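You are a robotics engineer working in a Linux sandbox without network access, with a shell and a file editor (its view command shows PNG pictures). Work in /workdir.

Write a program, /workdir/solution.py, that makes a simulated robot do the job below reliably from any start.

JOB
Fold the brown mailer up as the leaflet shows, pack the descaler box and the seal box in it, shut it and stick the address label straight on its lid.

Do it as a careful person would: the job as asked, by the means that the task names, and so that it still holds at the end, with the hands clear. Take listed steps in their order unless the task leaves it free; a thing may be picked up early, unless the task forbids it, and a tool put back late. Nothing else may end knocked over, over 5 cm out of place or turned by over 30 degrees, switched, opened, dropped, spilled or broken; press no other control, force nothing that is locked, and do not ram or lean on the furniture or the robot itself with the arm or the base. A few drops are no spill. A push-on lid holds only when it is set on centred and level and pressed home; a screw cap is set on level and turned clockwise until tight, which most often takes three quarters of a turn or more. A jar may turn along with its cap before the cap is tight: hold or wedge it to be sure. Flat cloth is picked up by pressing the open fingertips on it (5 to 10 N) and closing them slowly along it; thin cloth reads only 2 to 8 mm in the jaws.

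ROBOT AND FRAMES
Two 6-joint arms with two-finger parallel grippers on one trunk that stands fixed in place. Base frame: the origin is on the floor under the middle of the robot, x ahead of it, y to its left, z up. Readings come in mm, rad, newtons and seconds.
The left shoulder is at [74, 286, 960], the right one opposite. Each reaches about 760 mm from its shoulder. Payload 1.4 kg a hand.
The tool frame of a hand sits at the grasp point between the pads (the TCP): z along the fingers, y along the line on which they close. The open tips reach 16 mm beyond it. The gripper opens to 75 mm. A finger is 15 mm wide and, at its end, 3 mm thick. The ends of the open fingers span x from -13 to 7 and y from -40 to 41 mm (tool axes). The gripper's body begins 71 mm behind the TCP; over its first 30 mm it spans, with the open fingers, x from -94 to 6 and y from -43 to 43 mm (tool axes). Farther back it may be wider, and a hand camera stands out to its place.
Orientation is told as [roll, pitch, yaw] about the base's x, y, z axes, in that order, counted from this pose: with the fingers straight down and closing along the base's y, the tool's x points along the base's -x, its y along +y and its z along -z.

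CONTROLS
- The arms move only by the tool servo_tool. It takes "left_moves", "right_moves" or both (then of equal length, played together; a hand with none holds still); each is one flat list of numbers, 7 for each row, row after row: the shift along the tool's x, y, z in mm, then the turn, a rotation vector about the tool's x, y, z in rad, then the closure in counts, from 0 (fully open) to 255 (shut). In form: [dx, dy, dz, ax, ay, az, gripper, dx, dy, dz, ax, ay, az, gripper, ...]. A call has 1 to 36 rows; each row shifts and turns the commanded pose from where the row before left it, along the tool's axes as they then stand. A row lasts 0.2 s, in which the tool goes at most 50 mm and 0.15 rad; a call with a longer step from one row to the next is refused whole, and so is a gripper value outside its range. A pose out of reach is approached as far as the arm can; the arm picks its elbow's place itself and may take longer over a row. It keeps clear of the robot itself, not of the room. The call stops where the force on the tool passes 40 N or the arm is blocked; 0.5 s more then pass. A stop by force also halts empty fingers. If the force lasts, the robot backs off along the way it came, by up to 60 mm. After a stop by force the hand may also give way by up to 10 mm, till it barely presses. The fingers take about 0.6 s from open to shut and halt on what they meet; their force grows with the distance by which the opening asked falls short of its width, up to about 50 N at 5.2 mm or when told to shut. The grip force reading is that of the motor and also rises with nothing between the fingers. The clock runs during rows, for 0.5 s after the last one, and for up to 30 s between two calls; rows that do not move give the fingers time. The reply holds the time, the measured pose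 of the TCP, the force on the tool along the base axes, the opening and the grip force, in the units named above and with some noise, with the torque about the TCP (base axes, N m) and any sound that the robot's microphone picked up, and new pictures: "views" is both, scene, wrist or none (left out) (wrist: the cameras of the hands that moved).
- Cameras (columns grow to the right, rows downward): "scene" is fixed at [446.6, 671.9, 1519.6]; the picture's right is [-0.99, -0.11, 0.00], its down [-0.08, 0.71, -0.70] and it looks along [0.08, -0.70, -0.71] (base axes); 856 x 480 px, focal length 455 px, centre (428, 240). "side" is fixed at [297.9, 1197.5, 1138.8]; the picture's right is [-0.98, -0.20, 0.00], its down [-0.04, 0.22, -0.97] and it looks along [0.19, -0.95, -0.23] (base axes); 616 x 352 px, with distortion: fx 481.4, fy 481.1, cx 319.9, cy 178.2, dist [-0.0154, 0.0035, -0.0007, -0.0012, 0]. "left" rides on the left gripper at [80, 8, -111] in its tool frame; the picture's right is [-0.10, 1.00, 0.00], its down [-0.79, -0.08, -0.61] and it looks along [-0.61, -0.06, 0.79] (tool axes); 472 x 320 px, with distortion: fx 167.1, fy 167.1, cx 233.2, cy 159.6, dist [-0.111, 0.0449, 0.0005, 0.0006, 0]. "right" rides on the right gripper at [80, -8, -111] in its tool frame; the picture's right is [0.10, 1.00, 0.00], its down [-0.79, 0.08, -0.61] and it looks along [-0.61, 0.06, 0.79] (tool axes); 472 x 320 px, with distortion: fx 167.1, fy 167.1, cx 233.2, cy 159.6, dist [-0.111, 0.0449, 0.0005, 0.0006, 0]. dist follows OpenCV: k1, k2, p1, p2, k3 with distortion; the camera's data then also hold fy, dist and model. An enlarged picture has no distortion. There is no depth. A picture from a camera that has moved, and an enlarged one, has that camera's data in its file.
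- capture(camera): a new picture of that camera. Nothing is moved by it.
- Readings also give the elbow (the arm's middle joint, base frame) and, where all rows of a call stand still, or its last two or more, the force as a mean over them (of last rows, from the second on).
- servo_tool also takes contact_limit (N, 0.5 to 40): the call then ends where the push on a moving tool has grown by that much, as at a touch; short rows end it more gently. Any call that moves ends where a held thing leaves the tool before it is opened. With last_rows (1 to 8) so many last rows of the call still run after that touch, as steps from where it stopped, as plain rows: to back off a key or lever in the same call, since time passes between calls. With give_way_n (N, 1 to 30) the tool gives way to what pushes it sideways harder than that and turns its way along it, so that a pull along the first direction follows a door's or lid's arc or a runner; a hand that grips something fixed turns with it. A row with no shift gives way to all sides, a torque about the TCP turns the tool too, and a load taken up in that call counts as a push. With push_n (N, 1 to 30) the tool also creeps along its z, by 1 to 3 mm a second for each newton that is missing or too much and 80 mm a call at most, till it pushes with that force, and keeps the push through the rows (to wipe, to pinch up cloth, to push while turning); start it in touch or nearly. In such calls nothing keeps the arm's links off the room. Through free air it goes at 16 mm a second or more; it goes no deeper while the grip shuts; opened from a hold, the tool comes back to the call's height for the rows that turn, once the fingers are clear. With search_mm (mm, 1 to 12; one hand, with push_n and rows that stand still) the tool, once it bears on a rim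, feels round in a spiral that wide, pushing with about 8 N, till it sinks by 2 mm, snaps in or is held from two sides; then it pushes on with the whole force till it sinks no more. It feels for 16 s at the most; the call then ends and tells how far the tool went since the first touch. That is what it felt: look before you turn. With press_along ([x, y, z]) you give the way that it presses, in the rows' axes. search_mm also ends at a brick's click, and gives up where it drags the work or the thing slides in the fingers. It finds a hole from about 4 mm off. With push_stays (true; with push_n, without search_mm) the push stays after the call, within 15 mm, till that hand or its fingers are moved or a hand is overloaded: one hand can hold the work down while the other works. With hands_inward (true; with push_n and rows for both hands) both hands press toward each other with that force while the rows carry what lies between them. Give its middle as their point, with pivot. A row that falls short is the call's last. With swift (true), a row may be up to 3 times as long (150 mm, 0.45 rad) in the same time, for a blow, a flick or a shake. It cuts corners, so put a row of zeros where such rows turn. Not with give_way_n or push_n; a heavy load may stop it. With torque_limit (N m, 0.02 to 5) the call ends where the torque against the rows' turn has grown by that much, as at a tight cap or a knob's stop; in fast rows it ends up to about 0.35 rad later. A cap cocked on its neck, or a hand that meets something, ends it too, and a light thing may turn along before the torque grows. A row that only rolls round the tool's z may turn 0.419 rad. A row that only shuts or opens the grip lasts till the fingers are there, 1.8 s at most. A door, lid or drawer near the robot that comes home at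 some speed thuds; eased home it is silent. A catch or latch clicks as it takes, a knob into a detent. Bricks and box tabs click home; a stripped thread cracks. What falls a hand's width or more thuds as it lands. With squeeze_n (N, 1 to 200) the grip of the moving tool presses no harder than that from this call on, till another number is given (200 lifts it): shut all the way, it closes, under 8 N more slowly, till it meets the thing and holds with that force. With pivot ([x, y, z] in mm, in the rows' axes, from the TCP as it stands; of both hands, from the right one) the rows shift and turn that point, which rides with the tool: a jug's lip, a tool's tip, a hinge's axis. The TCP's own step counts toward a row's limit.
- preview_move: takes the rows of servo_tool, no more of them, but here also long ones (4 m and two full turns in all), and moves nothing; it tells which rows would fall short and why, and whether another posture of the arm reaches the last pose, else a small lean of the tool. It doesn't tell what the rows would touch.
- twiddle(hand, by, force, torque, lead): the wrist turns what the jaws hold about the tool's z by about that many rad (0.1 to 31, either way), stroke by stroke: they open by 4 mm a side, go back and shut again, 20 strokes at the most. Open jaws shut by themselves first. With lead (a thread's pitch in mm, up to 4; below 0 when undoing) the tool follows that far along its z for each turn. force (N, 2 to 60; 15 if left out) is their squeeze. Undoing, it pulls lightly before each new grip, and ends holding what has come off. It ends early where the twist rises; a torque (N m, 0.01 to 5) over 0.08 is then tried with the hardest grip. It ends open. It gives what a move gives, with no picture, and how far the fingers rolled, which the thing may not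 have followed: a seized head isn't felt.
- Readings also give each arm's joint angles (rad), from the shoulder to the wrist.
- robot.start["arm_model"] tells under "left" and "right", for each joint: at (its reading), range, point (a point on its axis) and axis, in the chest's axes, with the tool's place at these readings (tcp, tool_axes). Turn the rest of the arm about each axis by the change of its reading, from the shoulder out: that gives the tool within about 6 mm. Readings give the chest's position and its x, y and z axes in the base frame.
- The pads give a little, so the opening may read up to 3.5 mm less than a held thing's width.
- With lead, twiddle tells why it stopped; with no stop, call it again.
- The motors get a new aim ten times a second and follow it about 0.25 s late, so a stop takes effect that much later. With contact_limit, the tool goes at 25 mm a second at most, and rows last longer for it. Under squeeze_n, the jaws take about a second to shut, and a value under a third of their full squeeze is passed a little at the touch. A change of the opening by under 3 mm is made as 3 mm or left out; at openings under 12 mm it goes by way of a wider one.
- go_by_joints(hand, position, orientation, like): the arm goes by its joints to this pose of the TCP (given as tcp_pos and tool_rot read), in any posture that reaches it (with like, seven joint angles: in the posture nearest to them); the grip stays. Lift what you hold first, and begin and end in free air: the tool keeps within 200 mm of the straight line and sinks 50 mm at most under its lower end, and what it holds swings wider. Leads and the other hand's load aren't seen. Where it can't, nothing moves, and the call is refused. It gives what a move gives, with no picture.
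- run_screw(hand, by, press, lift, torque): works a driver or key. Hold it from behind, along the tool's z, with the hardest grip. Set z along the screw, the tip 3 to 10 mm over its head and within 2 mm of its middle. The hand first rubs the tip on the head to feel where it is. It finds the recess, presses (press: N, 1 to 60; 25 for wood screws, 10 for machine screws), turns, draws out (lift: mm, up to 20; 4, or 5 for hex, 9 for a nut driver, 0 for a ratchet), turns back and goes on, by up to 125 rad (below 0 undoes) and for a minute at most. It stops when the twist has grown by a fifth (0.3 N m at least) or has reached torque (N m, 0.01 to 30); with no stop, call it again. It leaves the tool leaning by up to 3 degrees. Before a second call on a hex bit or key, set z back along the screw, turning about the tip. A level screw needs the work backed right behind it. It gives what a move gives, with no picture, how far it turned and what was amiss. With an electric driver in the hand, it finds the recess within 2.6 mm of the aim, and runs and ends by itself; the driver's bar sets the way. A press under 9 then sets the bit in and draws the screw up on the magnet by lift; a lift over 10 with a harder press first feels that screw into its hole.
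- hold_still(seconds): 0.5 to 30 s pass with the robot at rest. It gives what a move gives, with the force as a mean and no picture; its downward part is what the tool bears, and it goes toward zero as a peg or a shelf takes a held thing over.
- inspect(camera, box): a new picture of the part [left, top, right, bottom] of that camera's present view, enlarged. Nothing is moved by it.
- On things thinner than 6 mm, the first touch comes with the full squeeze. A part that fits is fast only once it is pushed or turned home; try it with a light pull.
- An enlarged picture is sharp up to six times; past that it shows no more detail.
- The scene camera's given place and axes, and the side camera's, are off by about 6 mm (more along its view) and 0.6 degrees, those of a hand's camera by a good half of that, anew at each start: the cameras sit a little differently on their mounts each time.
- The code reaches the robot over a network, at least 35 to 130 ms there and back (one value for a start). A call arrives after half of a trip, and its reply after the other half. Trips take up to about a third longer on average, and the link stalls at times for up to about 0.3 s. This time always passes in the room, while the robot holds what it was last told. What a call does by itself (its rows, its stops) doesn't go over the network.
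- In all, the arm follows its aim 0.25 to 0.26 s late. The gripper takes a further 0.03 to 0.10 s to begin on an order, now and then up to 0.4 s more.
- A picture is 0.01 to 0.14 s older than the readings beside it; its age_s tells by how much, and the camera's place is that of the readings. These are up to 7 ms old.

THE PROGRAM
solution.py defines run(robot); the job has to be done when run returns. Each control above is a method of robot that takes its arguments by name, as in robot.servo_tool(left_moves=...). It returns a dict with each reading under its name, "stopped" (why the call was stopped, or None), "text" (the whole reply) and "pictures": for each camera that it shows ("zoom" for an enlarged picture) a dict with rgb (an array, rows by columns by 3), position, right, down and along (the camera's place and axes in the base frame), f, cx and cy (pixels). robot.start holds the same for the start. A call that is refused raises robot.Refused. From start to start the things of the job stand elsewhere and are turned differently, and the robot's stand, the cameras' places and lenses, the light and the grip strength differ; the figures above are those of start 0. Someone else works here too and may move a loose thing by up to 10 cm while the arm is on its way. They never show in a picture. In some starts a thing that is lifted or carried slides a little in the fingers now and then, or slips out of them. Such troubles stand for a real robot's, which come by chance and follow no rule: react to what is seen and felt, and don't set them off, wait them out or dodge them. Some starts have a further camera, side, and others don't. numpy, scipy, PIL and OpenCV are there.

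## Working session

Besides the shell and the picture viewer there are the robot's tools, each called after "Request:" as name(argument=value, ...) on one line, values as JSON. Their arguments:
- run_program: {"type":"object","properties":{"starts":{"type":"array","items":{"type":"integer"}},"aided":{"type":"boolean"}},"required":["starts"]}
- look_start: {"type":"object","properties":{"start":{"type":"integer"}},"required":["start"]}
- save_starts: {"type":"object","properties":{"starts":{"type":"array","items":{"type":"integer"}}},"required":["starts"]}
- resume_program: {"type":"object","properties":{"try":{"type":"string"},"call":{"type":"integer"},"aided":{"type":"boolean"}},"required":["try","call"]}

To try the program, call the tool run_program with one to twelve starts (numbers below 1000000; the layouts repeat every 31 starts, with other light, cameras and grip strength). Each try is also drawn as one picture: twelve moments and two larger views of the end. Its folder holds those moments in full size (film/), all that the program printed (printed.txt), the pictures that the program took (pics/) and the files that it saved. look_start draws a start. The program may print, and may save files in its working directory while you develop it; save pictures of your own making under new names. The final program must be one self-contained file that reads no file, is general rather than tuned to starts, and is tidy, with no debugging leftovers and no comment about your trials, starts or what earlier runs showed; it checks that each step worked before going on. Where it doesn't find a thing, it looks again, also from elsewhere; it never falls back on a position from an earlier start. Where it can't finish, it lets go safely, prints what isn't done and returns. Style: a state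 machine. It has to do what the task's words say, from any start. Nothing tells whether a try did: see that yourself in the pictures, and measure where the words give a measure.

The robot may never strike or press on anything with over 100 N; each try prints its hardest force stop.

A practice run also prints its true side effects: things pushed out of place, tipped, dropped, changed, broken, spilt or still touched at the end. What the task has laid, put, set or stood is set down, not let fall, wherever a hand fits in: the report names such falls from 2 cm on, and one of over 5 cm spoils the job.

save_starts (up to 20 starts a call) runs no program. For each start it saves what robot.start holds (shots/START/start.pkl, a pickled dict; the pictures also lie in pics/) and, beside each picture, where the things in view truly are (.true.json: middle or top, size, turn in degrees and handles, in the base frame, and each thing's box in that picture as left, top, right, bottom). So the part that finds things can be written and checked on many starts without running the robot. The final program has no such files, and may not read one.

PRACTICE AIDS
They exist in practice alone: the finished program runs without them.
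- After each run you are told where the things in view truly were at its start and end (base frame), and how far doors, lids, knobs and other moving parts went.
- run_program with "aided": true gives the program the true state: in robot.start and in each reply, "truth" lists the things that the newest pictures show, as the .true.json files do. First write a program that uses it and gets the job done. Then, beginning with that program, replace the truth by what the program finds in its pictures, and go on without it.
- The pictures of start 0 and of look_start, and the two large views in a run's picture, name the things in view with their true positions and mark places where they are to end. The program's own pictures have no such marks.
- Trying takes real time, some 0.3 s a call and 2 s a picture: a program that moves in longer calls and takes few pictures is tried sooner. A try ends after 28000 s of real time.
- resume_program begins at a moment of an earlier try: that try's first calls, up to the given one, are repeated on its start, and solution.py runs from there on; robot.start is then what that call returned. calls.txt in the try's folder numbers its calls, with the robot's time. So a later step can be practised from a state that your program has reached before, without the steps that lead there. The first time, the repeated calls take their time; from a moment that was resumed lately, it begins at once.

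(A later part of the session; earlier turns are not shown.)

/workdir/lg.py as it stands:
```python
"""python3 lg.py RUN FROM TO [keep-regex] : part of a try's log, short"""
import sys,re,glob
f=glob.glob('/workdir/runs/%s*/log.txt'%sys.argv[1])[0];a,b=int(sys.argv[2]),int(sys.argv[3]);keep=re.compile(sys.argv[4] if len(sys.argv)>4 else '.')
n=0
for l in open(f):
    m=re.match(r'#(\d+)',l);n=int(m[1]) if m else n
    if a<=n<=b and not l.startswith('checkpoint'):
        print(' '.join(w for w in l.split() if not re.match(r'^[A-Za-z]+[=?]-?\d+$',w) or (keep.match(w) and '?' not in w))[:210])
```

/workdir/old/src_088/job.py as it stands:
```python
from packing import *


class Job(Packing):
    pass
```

Request:
run_program(starts=[0,1,2,3,4,6], aided=true)

```text
start 0: the program ran to its end; ended at 520 s after 324 calls; force stops 0; side effects: sp box front is still touched; picture: runs/089_start0/film.png
truly, at the start (base frame, mm): brown mailer middle [424.0, 115.0, 741.0], turned -84.0 degrees; descaler box middle [561.0, -416.0, 762.0], turned -17.0 degrees; brown mailer inside top [428.0, 115.0, 743.0], turned -84.0 degrees; seal box middle [586.0, -335.0, 761.0], turned -17.0 degrees; address label middle [616.0, -241.0, 827.0], turned -17.0 degrees; brown mailer right front ear middle [345.0, -16.0, 741.0], turned to -0.0 degrees (shut 90.0, open 0.0); brown mailer front wall middle [332.0, 106.0, 741.0], turned to 0.0 degrees (shut 90.0, open 0.0); brown mailer right outer wall middle [437.0, -15.0, 741.0], turned to 0.0 degrees (shut 90.0, open 0.0); brown mailer right wall top middle [440.0, -49.0, 741.0], turned to 0.0 degrees (shut 90.0, open 0.0); brown mailer left front ear middle [321.0, 228.0, 741.0], turned to -0.0 degrees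 (shut 90.0, open 0.0); brown mailer right inner wall middle [443.0, -84.0, 741.0], turned to 0.0 degrees (shut 90.0, open 0.0); brown mailer left outer wall middle [412.0, 244.0, 741.0], turned to 0.0 degrees (shut 90.0, open 0.0); brown mailer right back ear middle [527.0, 2.0, 741.0], turned to 0.0 degrees (shut 90.0, open 0.0); brown mailer back wall middle [517.0, 124.0, 741.0], turned to -0.0 degrees (shut 90.0, open 0.0); brown mailer left wall top middle [408.0, 279.0, 741.0], turned to 0.0 degrees (shut 90.0, open 0.0); brown mailer left inner wall middle [405.0, 313.0, 741.0], turned to 0.0 degrees (shut 90.0, open 0.0)
truly, at the end (base frame, mm): brown mailer middle [395.0, 341.0, 742.0], turned -86.0 degrees; descaler box middle [561.0, -416.0, 762.0], turned -17.0 degrees; brown mailer inside top [399.0, 341.0, 743.0], turned -86.0 degrees; seal box middle [586.0, -335.0, 761.0], turned -17.0 degrees; address label middle [616.0, -241.0, 827.0], turned -17.0 degrees; brown mailer right inner wall middle [410.0, 142.0, 743.0], turned to 1.0 degrees (shut 90.0, open 0.0); brown mailer right wall top middle [407.0, 176.0, 742.0], turned to 1.2 degrees (shut 90.0, open 0.0); brown mailer front wall middle [333.0, 336.0, 773.0], turned to 89.8 degrees (shut 90.0, open 0.0); brown mailer left front ear middle [309.0, 452.0, 772.0], turned to -35.9 degrees (shut 90.0, open 0.0); brown mailer right outer wall middle [404.0, 211.0, 742.0], turned to 0.3 degrees (shut 90.0, open 0.0); brown mailer right front ear middle [367.0, 237.0, 772.0], turned to 76.0 degrees (shut 90.0, open 0.0); brown mailer left outer wall middle [385.0, 470.0, 742.0], turned to 0.6 degrees (shut 90.0, open 0.0); brown mailer right back ear middle [439.0, 245.0, 774.0], turned to 81.8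 degrees (shut 90.0, open 0.0); brown mailer left wall top middle [383.0, 505.0, 742.0], turned to -0.0 degrees (shut 90.0, open 0.0); brown mailer right lid wing middle [481.0, 236.0, 864.0], turned to 0.0 degrees (shut 90.0, open 0.0); brown mailer back wall middle [459.0, 345.0, 773.0], turned to 85.0 degrees (shut 90.0, open 0.0)
truly, parts that move: brown mailer right front ear turns from 90 (shut) to 0 (open) degrees: -0 at the start, -69 to 150.4 on the way, 76 at the end; brown mailer front wall turns from 90 (shut) to 0 (open) degrees: 0 at the start, 0 to 161.3 on the way, 89.8 at the end; brown mailer right outer wall turns from 90 (shut) to 0 (open) degrees: 0 at the start, -1.8 to 1.6 on the way, 0.3 at the end; brown mailer right wall top turns from 90 (shut) to 0 (open) degrees: 0 at the start, -0.1 to 1.2 on the way, 1.2 at the end; brown mailer left front ear turns from 90 (shut) to 0 (open) degrees: -0 at the start, -69 to 1.4 on the way, -35.9 at the end; brown mailer right inner wall turns from 90 (shut) to 0 (open) degrees: 0 at the start, -0.1 to 1 on the way, 1 at the end; brown mailer left outer wall turns from 90 (shut) to 0 (open) degrees: 0 at the start, 0 to 1.2 on the way, 0.6 at the end; brown mailer right back ear turns from 90 (shut) to 0 (open) degrees: 0 at the start, -78.6 to 150.6 on the way, 81.8 at the end
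TROUBLE the right hand closed on nothing ['7, in run', '54, in raising_right_side', '289, in raise_side']
reached raising_right_side

start 1: the program ran to its end; ended at 596 s after 371 calls; force stops 0; side effects: sp box front is still touched; sp box right side is still touched; sp box right inner is still touched; picture: runs/089_start1/film.png
truly, at the start (base frame, mm): brown mailer middle [410.0, 231.0, 741.0], turned -63.0 degrees; descaler box middle [424.0, -114.0, 762.0], turned -139.0 degrees; brown mailer inside top [414.0, 232.0, 743.0], turned -63.0 degrees; seal box middle [480.0, -178.0, 761.0], turned -139.0 degrees; address label middle [543.0, -253.0, 827.0], turned -139.0 degrees; brown mailer front wall middle [327.0, 189.0, 741.0], turned to 0.0 degrees (shut 90.0, open 0.0); brown mailer right front ear middle [383.0, 80.0, 741.0], turned to -0.0 degrees (shut 90.0, open 0.0); brown mailer left front ear middle [273.0, 299.0, 741.0], turned to -0.0 degrees (shut 90.0, open 0.0); brown mailer right outer wall middle [468.0, 114.0, 741.0], turned to 0.0 degrees (shut 90.0, open 0.0); brown mailer right wall top middle [484.0, 83.0, 741.0], turned to 0.0 degrees (shut 90.0, open 0.0); brown mailer left outer wall middle [352.0, 347.0, 741.0], turned to 0.0 degrees (shut 90.0, open 0.0); brown mailer right inner wall middle [499.0, 53.0, 741.0], turned to 0.0 degrees (shut 90.0, open 0.0); brown mailer back wall middle [493.0, 272.0, 741.0], turned to -0.0 degrees (shut 90.0, open 0.0); brown mailer left wall top middle [336.0, 378.0, 741.0], turned to 0.0 degrees (shut 90.0, open 0.0); brown mailer right back ear middle [547.0, 162.0, 741.0], turned to 0.0 degrees (shut 90.0, open 0.0); brown mailer left inner wall middle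 [321.0, 409.0, 741.0], turned to 0.0 degrees (shut 90.0, open 0.0)
truly, at the end (base frame, mm): brown mailer middle [399.0, 232.0, 742.0], turned -80.0 degrees; descaler box middle [424.0, -114.0, 762.0], turned -139.0 degrees; brown mailer inside top [403.0, 233.0, 743.0], turned -80.0 degrees; seal box middle [480.0, -178.0, 761.0], turned -139.0 degrees; address label middle [543.0, -253.0, 827.0], turned -139.0 degrees; brown mailer right outer wall middle [416.0, 135.0, 774.0], turned to 90.0 degrees (shut 90.0, open 0.0); brown mailer right inner wall middle [415.0, 141.0, 777.0], turned to 111.5 degrees (shut 90.0, open 0.0); brown mailer right back ear middle [453.0, 145.0, 776.0], turned to 89.6 degrees (shut 90.0, open 0.0); brown mailer right front ear middle [383.0, 132.0, 772.0], turned to 89.6 degrees (shut 90.0, open 0.0); brown mailer right wall top middle [415.0, 138.0, 806.0], turned to 68.5 degrees (shut 90.0, open 0.0); brown mailer left front ear middle [305.0, 336.0, 772.0], turned to -29.4 degrees (shut 90.0, open 0.0); brown mailer front wall middle [339.0, 221.0, 773.0], turned to 91.3 degrees (shut 90.0, open 0.0); brown mailer left outer wall middle [377.0, 360.0, 742.0], turned to 0.8 degrees (shut 90.0, open 0.0); brown mailer back wall middle [463.0, 243.0, 774.0], turned to 83.1 degrees (shut 90.0, open 0.0); brown mailer left wall top middle [370.0, 394.0, 743.0], turned to -0.0 degrees (shut 90.0, open 0.0); brown mailer right lid wing middle [495.0, 137.0, 865.0], turned to -0.0 degrees (shut 90.0, open 0.0)
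truly, parts that move: brown mailer front wall turns from 90 (shut) to 0 (open) degrees: 0 at the start, 0 to 156.6 on the way, 91.3 at the end; brown mailer right front ear turns from 90 (shut) to 0 (open) degrees: -0 at the start, -54.9 to 154.9 on the way, 89.6 at the end; brown mailer left front ear turns from 90 (shut) to 0 (open) degrees: -0 at the start, -54.9 to 1.4 on the way, -29.4 at the end; brown mailer right outer wall turns from 90 (shut) to 0 (open) degrees: 0 at the start, 0 to 90.4 on the way, 90 at the end; brown mailer right wall top turns from 90 (shut) to 0 (open) degrees: 0 at the start, 0 to 71.1 on the way, 68.5 at the end; brown mailer left outer wall turns from 90 (shut) to 0 (open) degrees: 0 at the start, 0 to 1.5 on the way, 0.8 at the end; brown mailer right inner wall turns from 90 (shut) to 0 (open) degrees: 0 at the start, 0 to 114.6 on the way, 111.5 at the end; brown mailer back wall turns from 90 (shut) to 0 (open) degrees: -0 at the start, -0 to 156.9 on the way, 83.1 at the end
TROUBLE the right tabs did not click ['7, in run', '60, in rolling_right_side', '352, in roll_side']
reached rolling_right_side

start 2: the program ran to its end; ended at 1102 s after 723 calls; force stops 0; side effects: none; picture: runs/089_start2/film.png
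truly, at the start (base frame, mm): brown mailer middle [388.0, 266.0, 741.0], turned -88.0 degrees; descaler box middle [382.0, -234.0, 762.0], turned -39.0 degrees; brown mailer inside top [392.0, 267.0, 743.0], turned -88.0 degrees; seal box middle [436.0, -169.0, 761.0], turned -39.0 degrees; address label middle [498.0, -93.0, 827.0], turned -39.0 degrees; brown mailer front wall middle [295.0, 263.0, 741.0], turned to 0.0 degrees (shut 90.0, open 0.0); brown mailer right front ear middle [301.0, 140.0, 741.0], turned to -0.0 degrees (shut 90.0, open 0.0); brown mailer right outer wall middle [393.0, 136.0, 741.0], turned to 0.0 degrees (shut 90.0, open 0.0); brown mailer right wall top middle [394.0, 102.0, 741.0], turned to 0.0 degrees (shut 90.0, open 0.0); brown mailer back wall middle [481.0, 270.0, 741.0], turned to -0.0 degrees (shut 90.0, open 0.0); brown mailer right inner wall middle [396.0, 67.0, 741.0], turned to 0.0 degrees (shut 90.0, open 0.0); brown mailer right back ear middle [484.0, 148.0, 741.0], turned to 0.0 degrees (shut 90.0, open 0.0); brown mailer left front ear middle [291.0, 385.0, 741.0], turned to -0.0 degrees (shut 90.0, open 0.0); brown mailer left outer wall middle [383.0, 396.0, 741.0], turned to 0.0 degrees (shut 90.0, open 0.0); brown mailer left wall top middle [381.0, 431.0, 741.0], turned to 0.0 degrees (shut 90.0, open 0.0); brown mailer left back ear middle [474.0, 392.0, 741.0], turned to 0.0 degrees (shut 90.0, open 0.0)
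truly, at the end (base frame, mm): brown mailer middle [369.0, 197.0, 741.0], turned -83.0 degrees; descaler box middle [361.0, 224.0, 753.0], turned 7.0 degrees; brown mailer inside top [373.0, 197.0, 743.0], turned -83.0 degrees; seal box middle [364.0, 159.0, 752.0], turned 8.0 degrees; address label middle [498.0, -93.0, 827.0], turned -39.0 degrees
truly, parts that move: brown mailer front wall turns from 90 (shut) to 0 (open) degrees: 0 at the start, 0 to 161.1 on the way, 90.1 at the end; brown mailer right front ear turns from 90 (shut) to 0 (open) degrees: -0 at the start, -70.1 to 153 on the way, 89.5 at the end; brown mailer right outer wall turns from 90 (shut) to 0 (open) degrees: 0 at the start, 0 to 90.4 on the way, 89.6 at the end; brown mailer right wall top turns from 90 (shut) to 0 (open) degrees: 0 at the start, 0 to 99.3 on the way, 82.7 at the end; brown mailer back wall turns from 90 (shut) to 0 (open) degrees: -0 at the start, -0 to 162.9 on the way, 91.2 at the end; brown mailer right inner wall turns from 90 (shut) to 0 (open) degrees: 0 at the start, -2.6 to 110.9 on the way, 96.6 at the end; brown mailer right back ear turns from 90 (shut) to 0 (open) degrees: 0 at the start, -78.8 to 151.7 on the way, 89.6 at the end; brown mailer left front ear turns from 90 (shut) to 0 (open) degrees: -0 at the start, -70.1 to 153.1 on the way, 89.6 at the end
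TROUBLE the right hand cannot reach [461. 132. 824.] ['7, in run', '144, in shutting', '478, in tuck_lid', '126, in pin', '97, in swing', '253, in move', '276, in play']
reached shutting

start 3: the program ran to its end; ended at 381 s after 228 calls; force stops 0; side effects: none; picture: runs/089_start3/film.png
truly, at the start (base frame, mm): brown mailer middle [359.0, 215.0, 741.0], turned -51.0 degrees; descaler box middle [651.0, -135.0, 762.0], turned 106.0 degrees; brown mailer inside top [362.0, 217.0, 743.0], turned -51.0 degrees; seal box middle [570.0, -159.0, 761.0], turned 106.0 degrees; address label middle [476.0, -186.0, 827.0], turned 106.0 degrees; brown mailer front wall middle [286.0, 156.0, 741.0], turned to 0.0 degrees (shut 90.0, open 0.0); brown mailer right front ear middle [364.0, 62.0, 741.0], turned to -0.0 degrees (shut 90.0, open 0.0); brown mailer right outer wall middle [440.0, 113.0, 741.0], turned to 0.0 degrees (shut 90.0, open 0.0); brown mailer right wall top middle [462.0, 86.0, 741.0], turned to 0.0 degrees (shut 90.0, open 0.0); brown mailer left front ear middle [210.0, 252.0, 741.0], turned to -0.0 degrees (shut 90.0, open 0.0); brown mailer back wall middle [431.0, 273.0, 741.0], turned to -0.0 degrees (shut 90.0, open 0.0); brown mailer right inner wall middle [484.0, 60.0, 741.0], turned to 0.0 degrees (shut 90.0, open 0.0); brown mailer left outer wall middle [277.0, 316.0, 741.0], turned to 0.0 degrees (shut 90.0, open 0.0); brown mailer right back ear middle [507.0, 177.0, 741.0], turned to 0.0 degrees (shut 90.0, open 0.0); brown mailer left wall top middle [255.0, 343.0, 741.0], turned to 0.0 degrees (shut 90.0, open 0.0); brown mailer left back ear middle [353.0, 367.0, 741.0], turned to 0.0 degrees (shut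 90.0, open 0.0)
truly, at the end (base frame, mm): brown mailer middle [422.0, 356.0, 741.0], turned -9.0 degrees; descaler box middle [651.0, -135.0, 762.0], turned 106.0 degrees; brown mailer inside top [423.0, 360.0, 743.0], turned -9.0 degrees; seal box middle [570.0, -159.0, 761.0], turned 106.0 degrees; address label middle [476.0, -186.0, 827.0], turned 106.0 degrees; brown mailer lid middle [433.0, 427.0, 864.0], turned to -2.2 degrees (shut 90.0, open 0.0); brown mailer right lid wing middle [542.0, 411.0, 865.0], turned to -0.0 degrees (shut 90.0, open 0.0); brown mailer tuck flap middle [434.0, 436.0, 951.0], turned to 1.4 degrees (shut 90.0, open 0.0); brown mailer front wall middle [409.0, 272.0, 761.0], turned to 39.8 degrees (shut 90.0, open 0.0); brown mailer right front ear middle [530.0, 254.0, 761.0], turned to 0.1 degrees (shut 90.0, open 0.0); brown mailer back wall middle [432.0, 419.0, 773.0], turned to 86.1 degrees (shut 90.0, open 0.0); brown mailer right outer wall middle [550.0, 336.0, 742.0], turned to 0.0 degrees (shut 90.0, open 0.0); brown mailer right back ear middle [550.0, 416.0, 771.0], turned to -33.5 degrees (shut 90.0, open 0.0); brown mailer left front ear middle [288.0, 291.0, 761.0], turned to 1.2 degrees (shut 90.0, open 0.0); brown mailer left lid wing middle [324.0, 444.0, 865.0], turned to -0.0 degrees (shut 90.0, open 0.0); brown mailer right wall top middle [585.0, 331.0, 742.0], turned to -0.0 degrees (shut 90.0, open 0.0)
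truly, parts that move: brown mailer front wall turns from 90 (shut) to 0 (open) degrees: 0 at the start, 0 to 82.3 on the way, 39.8 at the end; brown mailer right front ear turns from 90 (shut) to 0 (open) degrees: -0 at the start, -0 to 0.1 on the way, 0.1 at the end; brown mailer right outer wall turns from 90 (shut) to 0 (open) degrees: 0 at the start, 0 to 1 on the way, 0 at the end; brown mailer right wall top turns from 90 (shut) to 0 (open) degrees: 0 at the start, 0 to 0 on the way, -0 at the end; brown mailer left front ear turns from 90 (shut) to 0 (open) degrees: -0 at the start, -0 to 3.2 on the way, 1.2 at the end; brown mailer back wall turns from 90 (shut) to 0 (open) degrees: -0 at the start, -0 to 161.3 on the way, 86.1 at the end; brown mailer right inner wall turns from 90 (shut) to 0 (open) degrees: 0 at the start, 0 to 0 on the way, -0 at the end; brown mailer left outer wall turns from 90 (shut) to 0 (open) degrees: 0 at the start, 0 to 5.8 on the way, 0.1 at the end
TROUBLE the front wall does not stand ['7, in run']
reached raising_front

start 4: the program ran to its end; ended at 287 s after 177 calls; force stops 0; side effects: none; picture: runs/089_start4/film.png
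truly, at the start (base frame, mm): brown mailer middle [437.0, 276.0, 741.0], turned -93.0 degrees; descaler box middle [379.0, -166.0, 762.0], turned -84.0 degrees; brown mailer inside top [441.0, 276.0, 743.0], turned -93.0 degrees; seal box middle [463.0, -158.0, 761.0], turned -84.0 degrees; address label middle [561.0, -149.0, 827.0], turned -84.0 degrees; brown mailer right front ear middle [339.0, 158.0, 741.0], turned to -0.0 degrees (shut 90.0, open 0.0); brown mailer right outer wall middle [430.0, 146.0, 741.0], turned to 0.0 degrees (shut 90.0, open 0.0); brown mailer front wall middle [344.0, 281.0, 741.0], turned to 0.0 degrees (shut 90.0, open 0.0); brown mailer right wall top middle [428.0, 111.0, 741.0], turned to 0.0 degrees (shut 90.0, open 0.0); brown mailer right inner wall middle [427.0, 77.0, 741.0], turned to 0.0 degrees (shut 90.0, open 0.0); brown mailer right back ear middle [522.0, 149.0, 741.0], turned to 0.0 degrees (shut 90.0, open 0.0); brown mailer back wall middle [530.0, 271.0, 741.0], turned to -0.0 degrees (shut 90.0, open 0.0); brown mailer left front ear middle [351.0, 403.0, 741.0], turned to -0.0 degrees (shut 90.0, open 0.0); brown mailer left outer wall middle [443.0, 406.0, 741.0], turned to 0.0 degrees (shut 90.0, open 0.0); brown mailer right lid wing middle [616.0, 156.0, 741.0], turned to 0.0 degrees (shut 90.0, open 0.0); brown mailer left wall top middle [445.0, 441.0, 741.0], turned to 0.0 degrees (shut 90.0, open 0.0)
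truly, at the end (base frame, mm): brown mailer middle [403.0, 195.0, 742.0], turned 8.0 degrees; descaler box middle [379.0, -166.0, 762.0], turned -84.0 degrees; brown mailer inside top [402.0, 199.0, 743.0], turned 8.0 degrees; seal box middle [463.0, -158.0, 761.0], turned -84.0 degrees; address label middle [561.0, -149.0, 827.0], turned -84.0 degrees; brown mailer lid middle [376.0, 377.0, 742.0], turned to -0.0 degrees (shut 90.0, open 0.0); brown mailer tuck flap middle [364.0, 464.0, 741.0], turned to -0.0 degrees (shut 90.0, open 0.0); brown mailer back wall middle [389.0, 287.0, 742.0], turned to 0.0 degrees (shut 90.0, open 0.0); brown mailer right lid wing middle [485.0, 394.0, 742.0], turned to 0.0 degrees (shut 90.0, open 0.0); brown mailer left lid wing middle [267.0, 362.0, 742.0], turned to 0.0 degrees (shut 90.0, open 0.0); brown mailer right back ear middle [511.0, 303.0, 742.0], turned to 0.0 degrees (shut 90.0, open 0.0); brown mailer left back ear middle [268.0, 268.0, 742.0], turned to 0.1 degrees (shut 90.0, open 0.0); brown mailer right outer wall middle [531.0, 213.0, 742.0], turned to 0.0 degrees (shut 90.0, open 0.0); brown mailer left outer wall middle [274.0, 176.0, 742.0], turned to 0.0 degrees (shut 90.0, open 0.0); brown mailer right wall top middle [566.0, 218.0, 742.0], turned to 0.0 degrees (shut 90.0, open 0.0); brown mailer left wall top middle [239.0, 171.0, 742.0], turned to -0.0 degrees (shut 90.0, open 0.0)
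truly, parts that move: brown mailer right front ear turns from 90 (shut) to 0 (open) degrees: -0 at the start, -0 to -0 on the way, 0 at the end; brown mailer right outer wall turns from 90 (shut) to 0 (open) degrees: 0 at the start, 0 to 0 on the way, 0 at the end; brown mailer front wall turns from 90 (shut) to 0 (open) degrees: 0 at the start, 0 to 0 on the way, 0 at the end; brown mailer right wall top turns from 90 (shut) to 0 (open) degrees: 0 at the start, 0 to 0 on the way, 0 at the end; brown mailer right inner wall turns from 90 (shut) to 0 (open) degrees: 0 at the start, 0 to 0 on the way, 0 at the end; brown mailer right back ear turns from 90 (shut) to 0 (open) degrees: 0 at the start, 0 to 0 on the way, 0 at the end; brown mailer back wall turns from 90 (shut) to 0 (open) degrees: -0 at the start, -0 to -0 on the way, 0 at the end; brown mailer left front ear turns from 90 (shut) to 0 (open) degrees: -0 at the start, -0 to -0 on the way, 0 at the end
TROUBLE the back wall does not stand ['7, in run']
reached raising_back

start 6: the program ran to its end; ended at 605 s after 382 calls; force stops 0; side effects: sp box front is still touched; sp box right side is still touched; sp box right inner is still touched; picture: runs/089_start6/film.png
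truly, at the start (base frame, mm): brown mailer middle [439.0, 63.0, 741.0], turned -96.0 degrees; descaler box middle [457.0, -231.0, 762.0], turned -167.0 degrees; brown mailer inside top [443.0, 62.0, 743.0], turned -96.0 degrees; seal box middle [475.0, -314.0, 761.0], turned -167.0 degrees; address label middle [497.0, -409.0, 827.0], turned -167.0 degrees; brown mailer right front ear middle [336.0, -50.0, 741.0], turned to -0.0 degrees (shut 90.0, open 0.0); brown mailer front wall middle [347.0, 72.0, 741.0], turned to 0.0 degrees (shut 90.0, open 0.0); service pack board middle [482.0, -343.0, 746.0], turned -167.0 degrees; brown mailer right outer wall middle [427.0, -67.0, 741.0], turned to 0.0 degrees (shut 90.0, open 0.0); label feeder middle [505.0, -446.0, 789.0], turned -167.0 degrees; brown mailer right inner wall middle [420.0, -135.0, 741.0], turned to 0.0 degrees (shut 90.0, open 0.0); brown mailer right wall top middle [423.0, -101.0, 741.0], turned to 0.0 degrees (shut 90.0, open 0.0); brown mailer left front ear middle [360.0, 194.0, 741.0], turned to -0.0 degrees (shut 90.0, open 0.0); brown mailer right back ear middle [519.0, -68.0, 741.0], turned to 0.0 degrees (shut 90.0, open 0.0); brown mailer left outer wall middle [452.0, 192.0, 741.0], turned to 0.0 degrees (shut 90.0, open 0.0); brown mailer back wall middle [532.0, 54.0, 741.0], turned to -0.0 degrees (shut 90.0, open 0.0)
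truly, at the end (base frame, mm): brown mailer middle [387.0, 248.0, 742.0], turned -78.0 degrees; descaler box middle [457.0, -231.0, 762.0], turned -167.0 degrees; brown mailer inside top [391.0, 248.0, 743.0], turned -78.0 degrees; seal box middle [475.0, -314.0, 761.0], turned -167.0 degrees; address label middle [497.0, -409.0, 827.0], turned -167.0 degrees; brown mailer right outer wall middle [408.0, 151.0, 773.0], turned to 90.0 degrees (shut 90.0, open 0.0); brown mailer right inner wall middle [406.0, 158.0, 775.0], turned to 103.1 degrees (shut 90.0, open 0.0); brown mailer right back ear middle [442.0, 162.0, 774.0], turned to 89.6 degrees (shut 90.0, open 0.0); brown mailer right front ear middle [373.0, 148.0, 772.0], turned to 89.6 degrees (shut 90.0, open 0.0); brown mailer right wall top middle [407.0, 155.0, 805.0], turned to 77.2 degrees (shut 90.0, open 0.0); brown mailer left front ear middle [286.0, 346.0, 771.0], turned to -37.6 degrees (shut 90.0, open 0.0); brown mailer front wall middle [327.0, 235.0, 773.0], turned to 89.3 degrees (shut 90.0, open 0.0); brown mailer left outer wall middle [361.0, 375.0, 742.0], turned to 0.8 degrees (shut 90.0, open 0.0); brown mailer back wall middle [450.0, 261.0, 773.0], turned to 86.1 degrees (shut 90.0, open 0.0); brown mailer right lid wing middle [480.0, 154.0, 865.0], turned to -0.0 degrees (shut 90.0, open 0.0); brown mailer left wall top middle [354.0, 409.0, 742.0], turned to -0.0 degrees (shut 90.0, open 0.0)
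truly, parts that move: brown mailer right front ear turns from 90 (shut) to 0 (open) degrees: -0 at the start, -76.1 to 153.2 on the way, 89.6 at the end; brown mailer front wall turns from 90 (shut) to 0 (open) degrees: 0 at the start, 0 to 162.5 on the way, 89.3 at the end; brown mailer right outer wall turns from 90 (shut) to 0 (open) degrees: 0 at the start, 0 to 90.4 on the way, 90 at the end; brown mailer right inner wall turns from 90 (shut) to 0 (open) degrees: 0 at the start, -4.2 to 111.2 on the way, 103.1 at the end; brown mailer right wall top turns from 90 (shut) to 0 (open) degrees: 0 at the start, 0 to 98.9 on the way, 77.2 at the end; brown mailer left front ear turns from 90 (shut) to 0 (open) degrees: -0 at the start, -76.1 to 1.4 on the way, -37.6 at the end; brown mailer right back ear turns from 90 (shut) to 0 (open) degrees: 0 at the start, -78.8 to 147.2 on the way, 89.6 at the end; brown mailer left outer wall turns from 90 (shut) to 0 (open) degrees: 0 at the start, -0.2 to 1.5 on the way, 0.8 at the end
TROUBLE the right tabs did not click ['7, in run', '60, in rolling_right_side', '352, in roll_side']
reached rolling_right_side
```

```bash
cd /workdir; cat /tmp/s/o0.txt /tmp/s/o1.txt | tr '|' '\n' | awk '$2+0<8' | tr '\n' '|'; echo; echo == 4; python3 lg.py 089_start4 135 175 'B=|LID|TF' | head -14; echo == 0; python3 lg.py 089_start0 305 324 'RO|RT|RI' | head -12; echo == 3;  python3 lg.py 089_start3 183 228 'F=' | head -22
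```

```text
 26 3l 13r 5r | 13 6r 1r 9r | |
== 4
#151 on edge |l e-0,-10,1 F-0,-3,-3 o23 | 399,228,742 y6
#152 extra {'stops so far': 4}
#152 scooped |l e1,-22,-17 F-0,0,-0 o3 | 401,213,741 y8
#153 extra {'stops so far': 4}
seen q0.92 ~1 ~1 ~1 [405.1 217.8] 8.4
#157 extra {'stops so far': 4}
#158 extra {'stops so far': 4}
#159 extra {'stops so far': 4}
#160 extra {'stops so far': 4}
#161 extra {'stops so far': 4}
#161 push 20 |l e-0,-9,15 F-0,-0,0 o3 | 403,199,741 y8
#162 extra {'stops so far': 4}
#162 push 45 |l e0,-7,5 F0,-0,0 o2 | 403,199,741 y8
#163 extra {'stops so far': 4}
== 0
#307 set down |l e0,-0,-5 F-1,-1,-11 o20 g2.1 | 396,337,742 y-86
seen q0.45 ~30 ~36 [398.3 334.4] -86.2
#311 extra {'stops so far': 1}
#312 extra {'stops so far': 1}
#313 extra {'stops so far': 1}
#313 beside |r e-1,-1,-1 F3,-2,2 o16 |l e-0,-1,-7 F-0,-1,7 o9 g2.1 | 395,338,749 y-86 t4 RO=-1
#314 extra {'stops so far': 1}
#314 on edge |r e4,6,-1 F2,-3,3 o7 |l e-1,-1,-7 F-0,-1,7 o8 g2.1 | 396,339,748 y-86 t4 RO=1
#315 extra {'stops so far': 1}
#316 extra {'stops so far': 1}
#316 scooped 30 |r e-7,4,7 F2,-2,1 o6 |l e-3,-1,-5 F-0,-1,-12 o19 g2.1 | 395,341,742 y-86 RI=1 RT=1
#317 extra {'stops so far': 1}
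== 3
#185 under |r e-2,-1,-0 F-0,2,-1 o6 | 405,288,763 y7 t9
seen q0.68 ~2 ~1 ~2 [399.6 288. ] 6.1
#195 pinned |l e-0,-0,-2 F-0,1,-18 o42 |r e-2,0,0 F-0,2,-1 o6 | 413,292,741 y6 F=14
#196 lift 25 |r e-2,4,-7 F-0,0,4 o42 | 413,292,741 y6 F=22
#197 lift 45 |r e-4,-2,-10 F0,2,4 o52 | 413,293,742 y6 F=32
#198 extra {'stops so far': 1, 'stopped in row 2 (right hand)': 'the arm was blocked (hand on something outside); the commanded pose is now the measured one'}
#199 extra {'stops so far': 1}
#200 extra {'stops so far': 1}
#200 lift 65 |r e-10,-3,-10 F1,4,2 o47 | 411,296,741 y4 F=49
#201 extra {'stops so far': 2, 'stopped in row 2 (right hand)': 'the arm was blocked (hand on something outside); the commanded pose is now the measured one'}
#202 extra {'stops so far': 2}
#203 extra {'stops so far': 2}
#203 lift 85 |r e-12,7,-3 F0,1,2 o28 | 409,307,741 y0 F=71
#204 extra {'stops so far': 2}
#204 lift 102 |r e-6,1,-1 F1,3,0 o15 | 409,307,741 y0 F=82
#205 extra {'stops so far': 2}
#206 extra {'stops so far': 2}
#207 extra {'stops so far': 2}
#208 extra {'stops so far': 2}
#209 extra {'stops so far': 2}
#209 again |r e-1,1,-1 F-1,-2,-1 o17 | 409,307,741 y0 F=39
#210 extra {'stops so far': 2}
```

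```bash
cd /workdir && wc -l src/*.py && cat src/job.py && cat src/dev.py
```

```text
   327 src/arms.py
   253 src/cameras.py
    87 src/dev.py
   515 src/folding.py
    80 src/geometry.py
   158 src/job.py
    71 src/mailer.py
   242 src/packing.py
   241 src/seeing.py
   243 src/skills.py
  2217 total
from packing import *

# ---------------------------------------------------------------- the state machine


class Job(Packing):
    """Each state does one step, checks it, and names the state that follows."""

    def fetching(self):
        self.find_blank()
        if np.linalg.norm(self.mailer.place.origin - TURNING_SPOT) < 30:
            return self.calibrating
        self.slide_blank(TURNING_SPOT)
        return self.fetching

    def calibrating(self):
        self.calibrate()
        return self.placing

    def placing(self):
        self.place_blank()
        return self.raising_back

    def raising_back(self):
        self.raise_back_wall()
        if self.mailer.angles["back"] < 70:
            raise Trouble("the back wall does not stand")
        return self.raising_front

    def raising_front(self):
        self.raise_front_wall()
        if self.mailer.angles["front"] < 65:
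            raise Trouble("the front wall does not stand")
        self.lift_off("left", 30 * Z)
        self.park("right")
        return self.folding_right_ears

    def hold_front(self, across, skew):
        self.grip_wall("left", "front", (across, -102), skew * U)
        self.bend("left", "front", 90)
        self.note_hold("left", vec(across, -HALF_DEPTH, 0))

    def folding_right_ears(self):
        self.hold_front(-62, 0.43)
        self.carry("left", Frame(385, 285, -86))
        self.look({"back": 5, "lid": 5, "right back ear": 8, "right front ear": 8}, 8)
        self.fold_ear("right", "back")
        self.fold_ear("right", "front")
        return self.raising_right_side

    def raising_right_side(self):
        self.carry("left", Frame(400, 335, -86))
        self.look({"right back ear": 15, "right front ear": 15}, 8)
        self.raise_side("right", Frame(388, 250, -78))
        self.look({"right outer": 10, "right rim": 10, "back": 5}, 8)
        return self.rolling_right_side

    def rolling_right_side(self):
        self.stand_back_wall("right")
        self.roll_side("right")
        self.look({"lid": 5}, 8)
        return self.folding_left_ears

    def folding_left_ears(self):
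        self.hold_side("right")
        self.let_go("left", way=self.mailer.place.axes @ vec(-35, 0, 70))
        self.carry("right", Frame(410, 225, -84))
        self.look({"left front ear": 8, "left back ear": 8, "back": 5, "lid": 5}, 8)
        self.fold_ear("left", "back")
        self.fold_ear("left", "front")
        return self.raising_left_side

    def raising_left_side(self):
        self.raise_side("left")
        self.look({"left outer": 10, "left rim": 10, "back": 5}, 8)
        return self.rolling_left_side

    def rolling_left_side(self):
        self.stand_back_wall("left")
        self.roll_side("left")
        self.look({"lid": 5}, 8)
        return self.surveying

    def surveying(self):
        self.hold_side("left")
        self.let_go("right")
        self.park("right")
        self.carry("left", Frame(430, 172, -55), 2)
        self.let_go("left")
        self.park("left")
        self.held = None
        self.look({"lid": 8}, 8)
        self.label = self.find_label()
        self.cartons = {SEALS.name: self.find(SEALS, BOARD_TOP + SEALS.size[2])[0]}
        return self.packing_descaler

    def packing_descaler(self):
        self.pack(DESCALER, -31)
        return self.packing_seals

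    def packing_seals(self):
        self.pack(SEALS, 33)
        self.look({"lid": 8}, 8)
        return self.folding_left_wing

    def folding_left_wing(self):
        self.park("right")
        self.hold_side("left")
        self.carry("left", Frame(415, 225, -56), 2)
        self.look({"lid": 8}, 8)
        self.hold_side("right")
        self.let_go("left")
        self.hands.move(speed=60, right=self.hands["right"].goal.but(force=-10 * Z))
        self.crease_wing("left")
        self.pinch_wing("left")
        return self.folding_right_wing

    def folding_right_wing(self):
        self.grip_wall("left", "front", (-48, -104), 1.15 * U)
        self.let_go("right")
        self.note_hold("left", vec(-48, -HALF_DEPTH, 0))
        self.park("right")
        self.carry("left", Frame(402, 165, -88))
        self.look({"lid": 8}, 8)
        self.crease_wing("right")
        self.pinch_wing("right")
        return self.folding_flap

    def folding_flap(self):
        self.carry("left", Frame(385, 160, -90))
        self.look({"lid": 8}, 8)
        self.crease_flap("right")
        return self.shutting

    def shutting(self):
        self.park("right")
        self.carry("left", Frame(380, 204, -82), 2)
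        self.let_go("left", way=self.mailer.place.axes @ vec(-50, 0, 60))
        self.held = None
        self.look({"lid": 10, "flap": 15}, 8)
        self.lean_lid()
        self.park("left")
        self.look({"lid": 12, "flap": 15}, 8)
        self.tuck_lid()
        self.park("left", "right")
        self.look({"lid": 25}, 12)
        if self.mailer.angles["lid"] < 80:
            raise Trouble("the lid did not stay shut")
        return self.labelling

    def labelling(self):
        label = self.find_label()
        self.park("right")
        merit, side, taken, laid, turn = self.plan_label(label)
        self.note(f"plan {merit:.0f} {side} {taken} {laid} {turn}")
        self.peel(side, label, taken)
        self.stick(side, laid, turn)
        self.dab(self.label_spot(turn))
"""experiment helpers: a spying robot, checkpoints for resume, dry runs"""
import pickle,glob,os,sys,traceback,json
from job import *
np.set_printoptions(precision=1,suppress=True,linewidth=200)
SHORT={'front wall':'F','back wall':'B','right front ear':'rfe','left front ear':'lfe','right back ear':'rbe','left back ear':'lbe','right outer wall':'RO','left outer wall':'LO','right wall top':'RT','left wall top':'LT','right inner wall':'RI','left inner wall':'LI','lid':'LID','tuck flap':'TF','right lid wing':'rw','left lid wing':'lw'}
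KNOWN={'stopped','text','time_s','pictures','truth','chest position','chest axes'}
class Spy:
    def __init__(s,robot): s.robot=robot;s.start=dict(robot.start);s.start['pictures']={'scene':pickle.load(open('/workdir/shots/0/start.pkl','rb'))['pictures']['scene'],**robot.start.get('pictures',{})};s.n=0;s.truth=robot.start.get('truth');s.Refused=robot.Refused;s.last=robot.start;s.log=[];s.known={}
    def __getattr__(s,name):
        def call(**k):
            r=getattr(s.robot,name)(**k);s.n+=1
            if r.get('truth'): s.truth=r['truth'];s.known.update(s.things())
            if 'left_tcp_pos' in r:
                s.last=r;extra={k:v for k,v in r.items() if k not in KNOWN and not k.startswith(('left_','right_')) and 'joints allow' not in k}
                if extra: print('   #%d extra'%s.n,extra)
            s.log.append((s.n,name,s.angles(),r.get('time_s')))
            return r
        return call
    def things(s):
        t=s.truth;t=t['things'] if isinstance(t,dict) else t
        return {x['name']:x for x in t or []}
    def angles(s):
        now=s.things();th={**s.known,**now};m=th.get('brown mailer',{})
        return '%s y%d%s '%(','.join(str(int(v)) for v in m.get('centre',[])),m.get('yaw',0),' t%d'%m['tilt'] if m.get('tilt') else '')+' '.join('%s%s%d'%(SHORT.get(n[13:],n[13:]),'=' if n in now else '?',t['now']) for n,t in sorted(th.items()) if 'now' in t and abs(t['now'])>=1)
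class Dev(Job):
    dry=False
    def __init__(s,robot):
        s.spy=Spy(robot);Job.__init__(s,s.spy);s.spy.wrenches=[];take=s.hands.take
        def spying(reply):
            s.spy.wrenches+=[(s.spy.n-1,h,a.aim.copy(),a.joints.copy(),a.wrench) for h,a in s.hands.arms.items() if hasattr(a,'wrench')];return take(reply)
        s.hands.take=spying
    def show(s,tag,*sides):
        o='#%d %s'%(s.spy.n,tag);f=lambda v:','.join('%.0f'%x for x in v)
        for h in sides:
            a=s.hands[h];M=s.mailer.place.axes if s.mailer else np.eye(3);o+=' |%s e%s F%s'%(h[0],f(-a.miss()[:3]@M),f(a.push()@M))+' o%.0f'%np.linalg.norm(arm_points(h,a.aim)[0]-arm_points(h,a.joints)[0])+(' g%.1f'%a.gap if abs(a.gap-a.goal.gap)>1.5 else '')
        print(o,'|',s.spy.angles())
    def seen(s,tag=''):
        m=s.mailer;print('   seen',tag,m.place.origin[:2],'%.1f'%m.place.yaw,' '.join('%s=%.0f'%(''.join(w[0] for w in n.split()) if ' ' in n else n,a) for n,a in m.angles.items() if abs(a)>=1))
    def look(s,*a,tag='',**k):
        if s.dry: return
        views,share,sure=Job.look(s,*a,**k);s.seen(tag+' q%.2f'%share+''.join(' ~%.0f'%v for v in sure.values()));s.overlay(views,'v');return views,share,sure
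    def note(s,text,thing=None,view=None):
        if thing is not None:
            t={**s.spy.known,**s.spy.things()}.get(thing.name);text+=' %s %.1f'%(thing.place.origin,thing.place.yaw)
            if t: text+=' true %s %s'%(t['centre'],t['yaw'])
        print('#%d %s'%(s.spy.n,text))
        if view is not None and not s.dry: s.overlay([view],'t',thing)
    def checkpoint(s,name):
        if s.dry: return
        st={k:v for k,v in vars(s).items() if k not in('spy','hands','eyes')}
        pickle.dump((s.spy.n,st,s.hands.arms,{k:v for k,v in vars(s.eyes).items() if k not in('hands','robot')}),open('cp_%s.pkl'%name,'wb'));print('checkpoint',name,'call',s.spy.n)
    def mark(s,name):
        s.show('MARK '+name);s.checkpoint(name);s.reached=name
    def restore(s,run,name):
        s.spy.n,st,s.hands.arms,ey=pickle.load(open(glob.glob('/workdir/runs/%s*/cp_%s.pkl'%(run,name))[0],'rb'));st.pop('dry',0);st.pop('touching',0);vars(s).update(st);vars(s.eyes).update(ey)
        if s.dry: return s.spy.robot.set(s.hands.arms)
        for h,a in s.hands.arms.items():
            a.read(s.spy.start)
            if np.linalg.norm(a.push()+a.wrench[:3])>7: g=a.goal;print('DESYNC',h,a.push(),a.wrench[:3]);a.resync();a.holding or s.hands.move(**{h:g})
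    def snap(s,cam='scene',centre=None,half=220):
        if s.dry: return
        if cam in SIGN: return s.eyes.picture(cam)
        c=s.eyes.scene if cam=='scene' else s.cams.get(cam) or Camera(pickle.load(open('/workdir/shots/0/start.pkl','rb'))['pictures']['side'])
        P=s.mailer.place(0,0,50) if centre is None else centre;x,y=c.project(P);h=half/((P-c.position)@c.axes[:,2])*c.focal[0];H,W=c.image.shape[:2]
        s.spy.inspect(camera=cam,box=[int(max(0,x-h*1.3)),int(max(0,y-h)),int(min(W,x+h*1.3)),int(min(H,y+h))])
    def overlay(s,views,name,thing=None):
        for i,v in enumerate(views):
            im=np.ascontiguousarray(np.uint8(v.camera.image[...,::-1]));k=2 if im.shape[1]<500 else 1;im=cv2.resize(im,None,fx=k,fy=k)
            for p in v.camera.project((thing or s.mailer).edges()[0][::2]): cv2.circle(im,tuple(int(x) for x in np.clip((p+.5)*k,-9,5000)),0,(0,0,255),-1)
            cv2.imwrite('ov_%04d_%s%d.png'%(s.spy.n,name,i),im)
def experiment(f,quiet=False):
    def run(robot):
        d=Dev(robot);d.dry=getattr(robot,'dry',False) is True
        d.cams={k:Camera(v) for k,v in robot.start.get('pictures',{}).items() if k in('scene','side')}
        out=sys.stdout
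        if quiet and not d.dry: sys.stdout=open('log.txt','w')
        try: f(d)
        except Trouble as e:
            msg='TROUBLE %s %s'%(e,[l.strip().split(', line ')[-1] for l in traceback.format_exc().split('\n') if 'File' in l][1:-1]);print(msg)
            if sys.stdout is not out: print(msg,file=out)
            d.show('trouble','left','right');d.snap()
        finally:
            sys.stdout.flush();sys.stdout=out
            if quiet: print('reached',getattr(d,'reached',None))
            if not d.dry: pickle.dump(d.spy.log,open('log.pkl','wb'));pickle.dump(d.spy.wrenches,open('wrench.pkl','wb'))
    return run
def quietly(f): return experiment(f,True)
```

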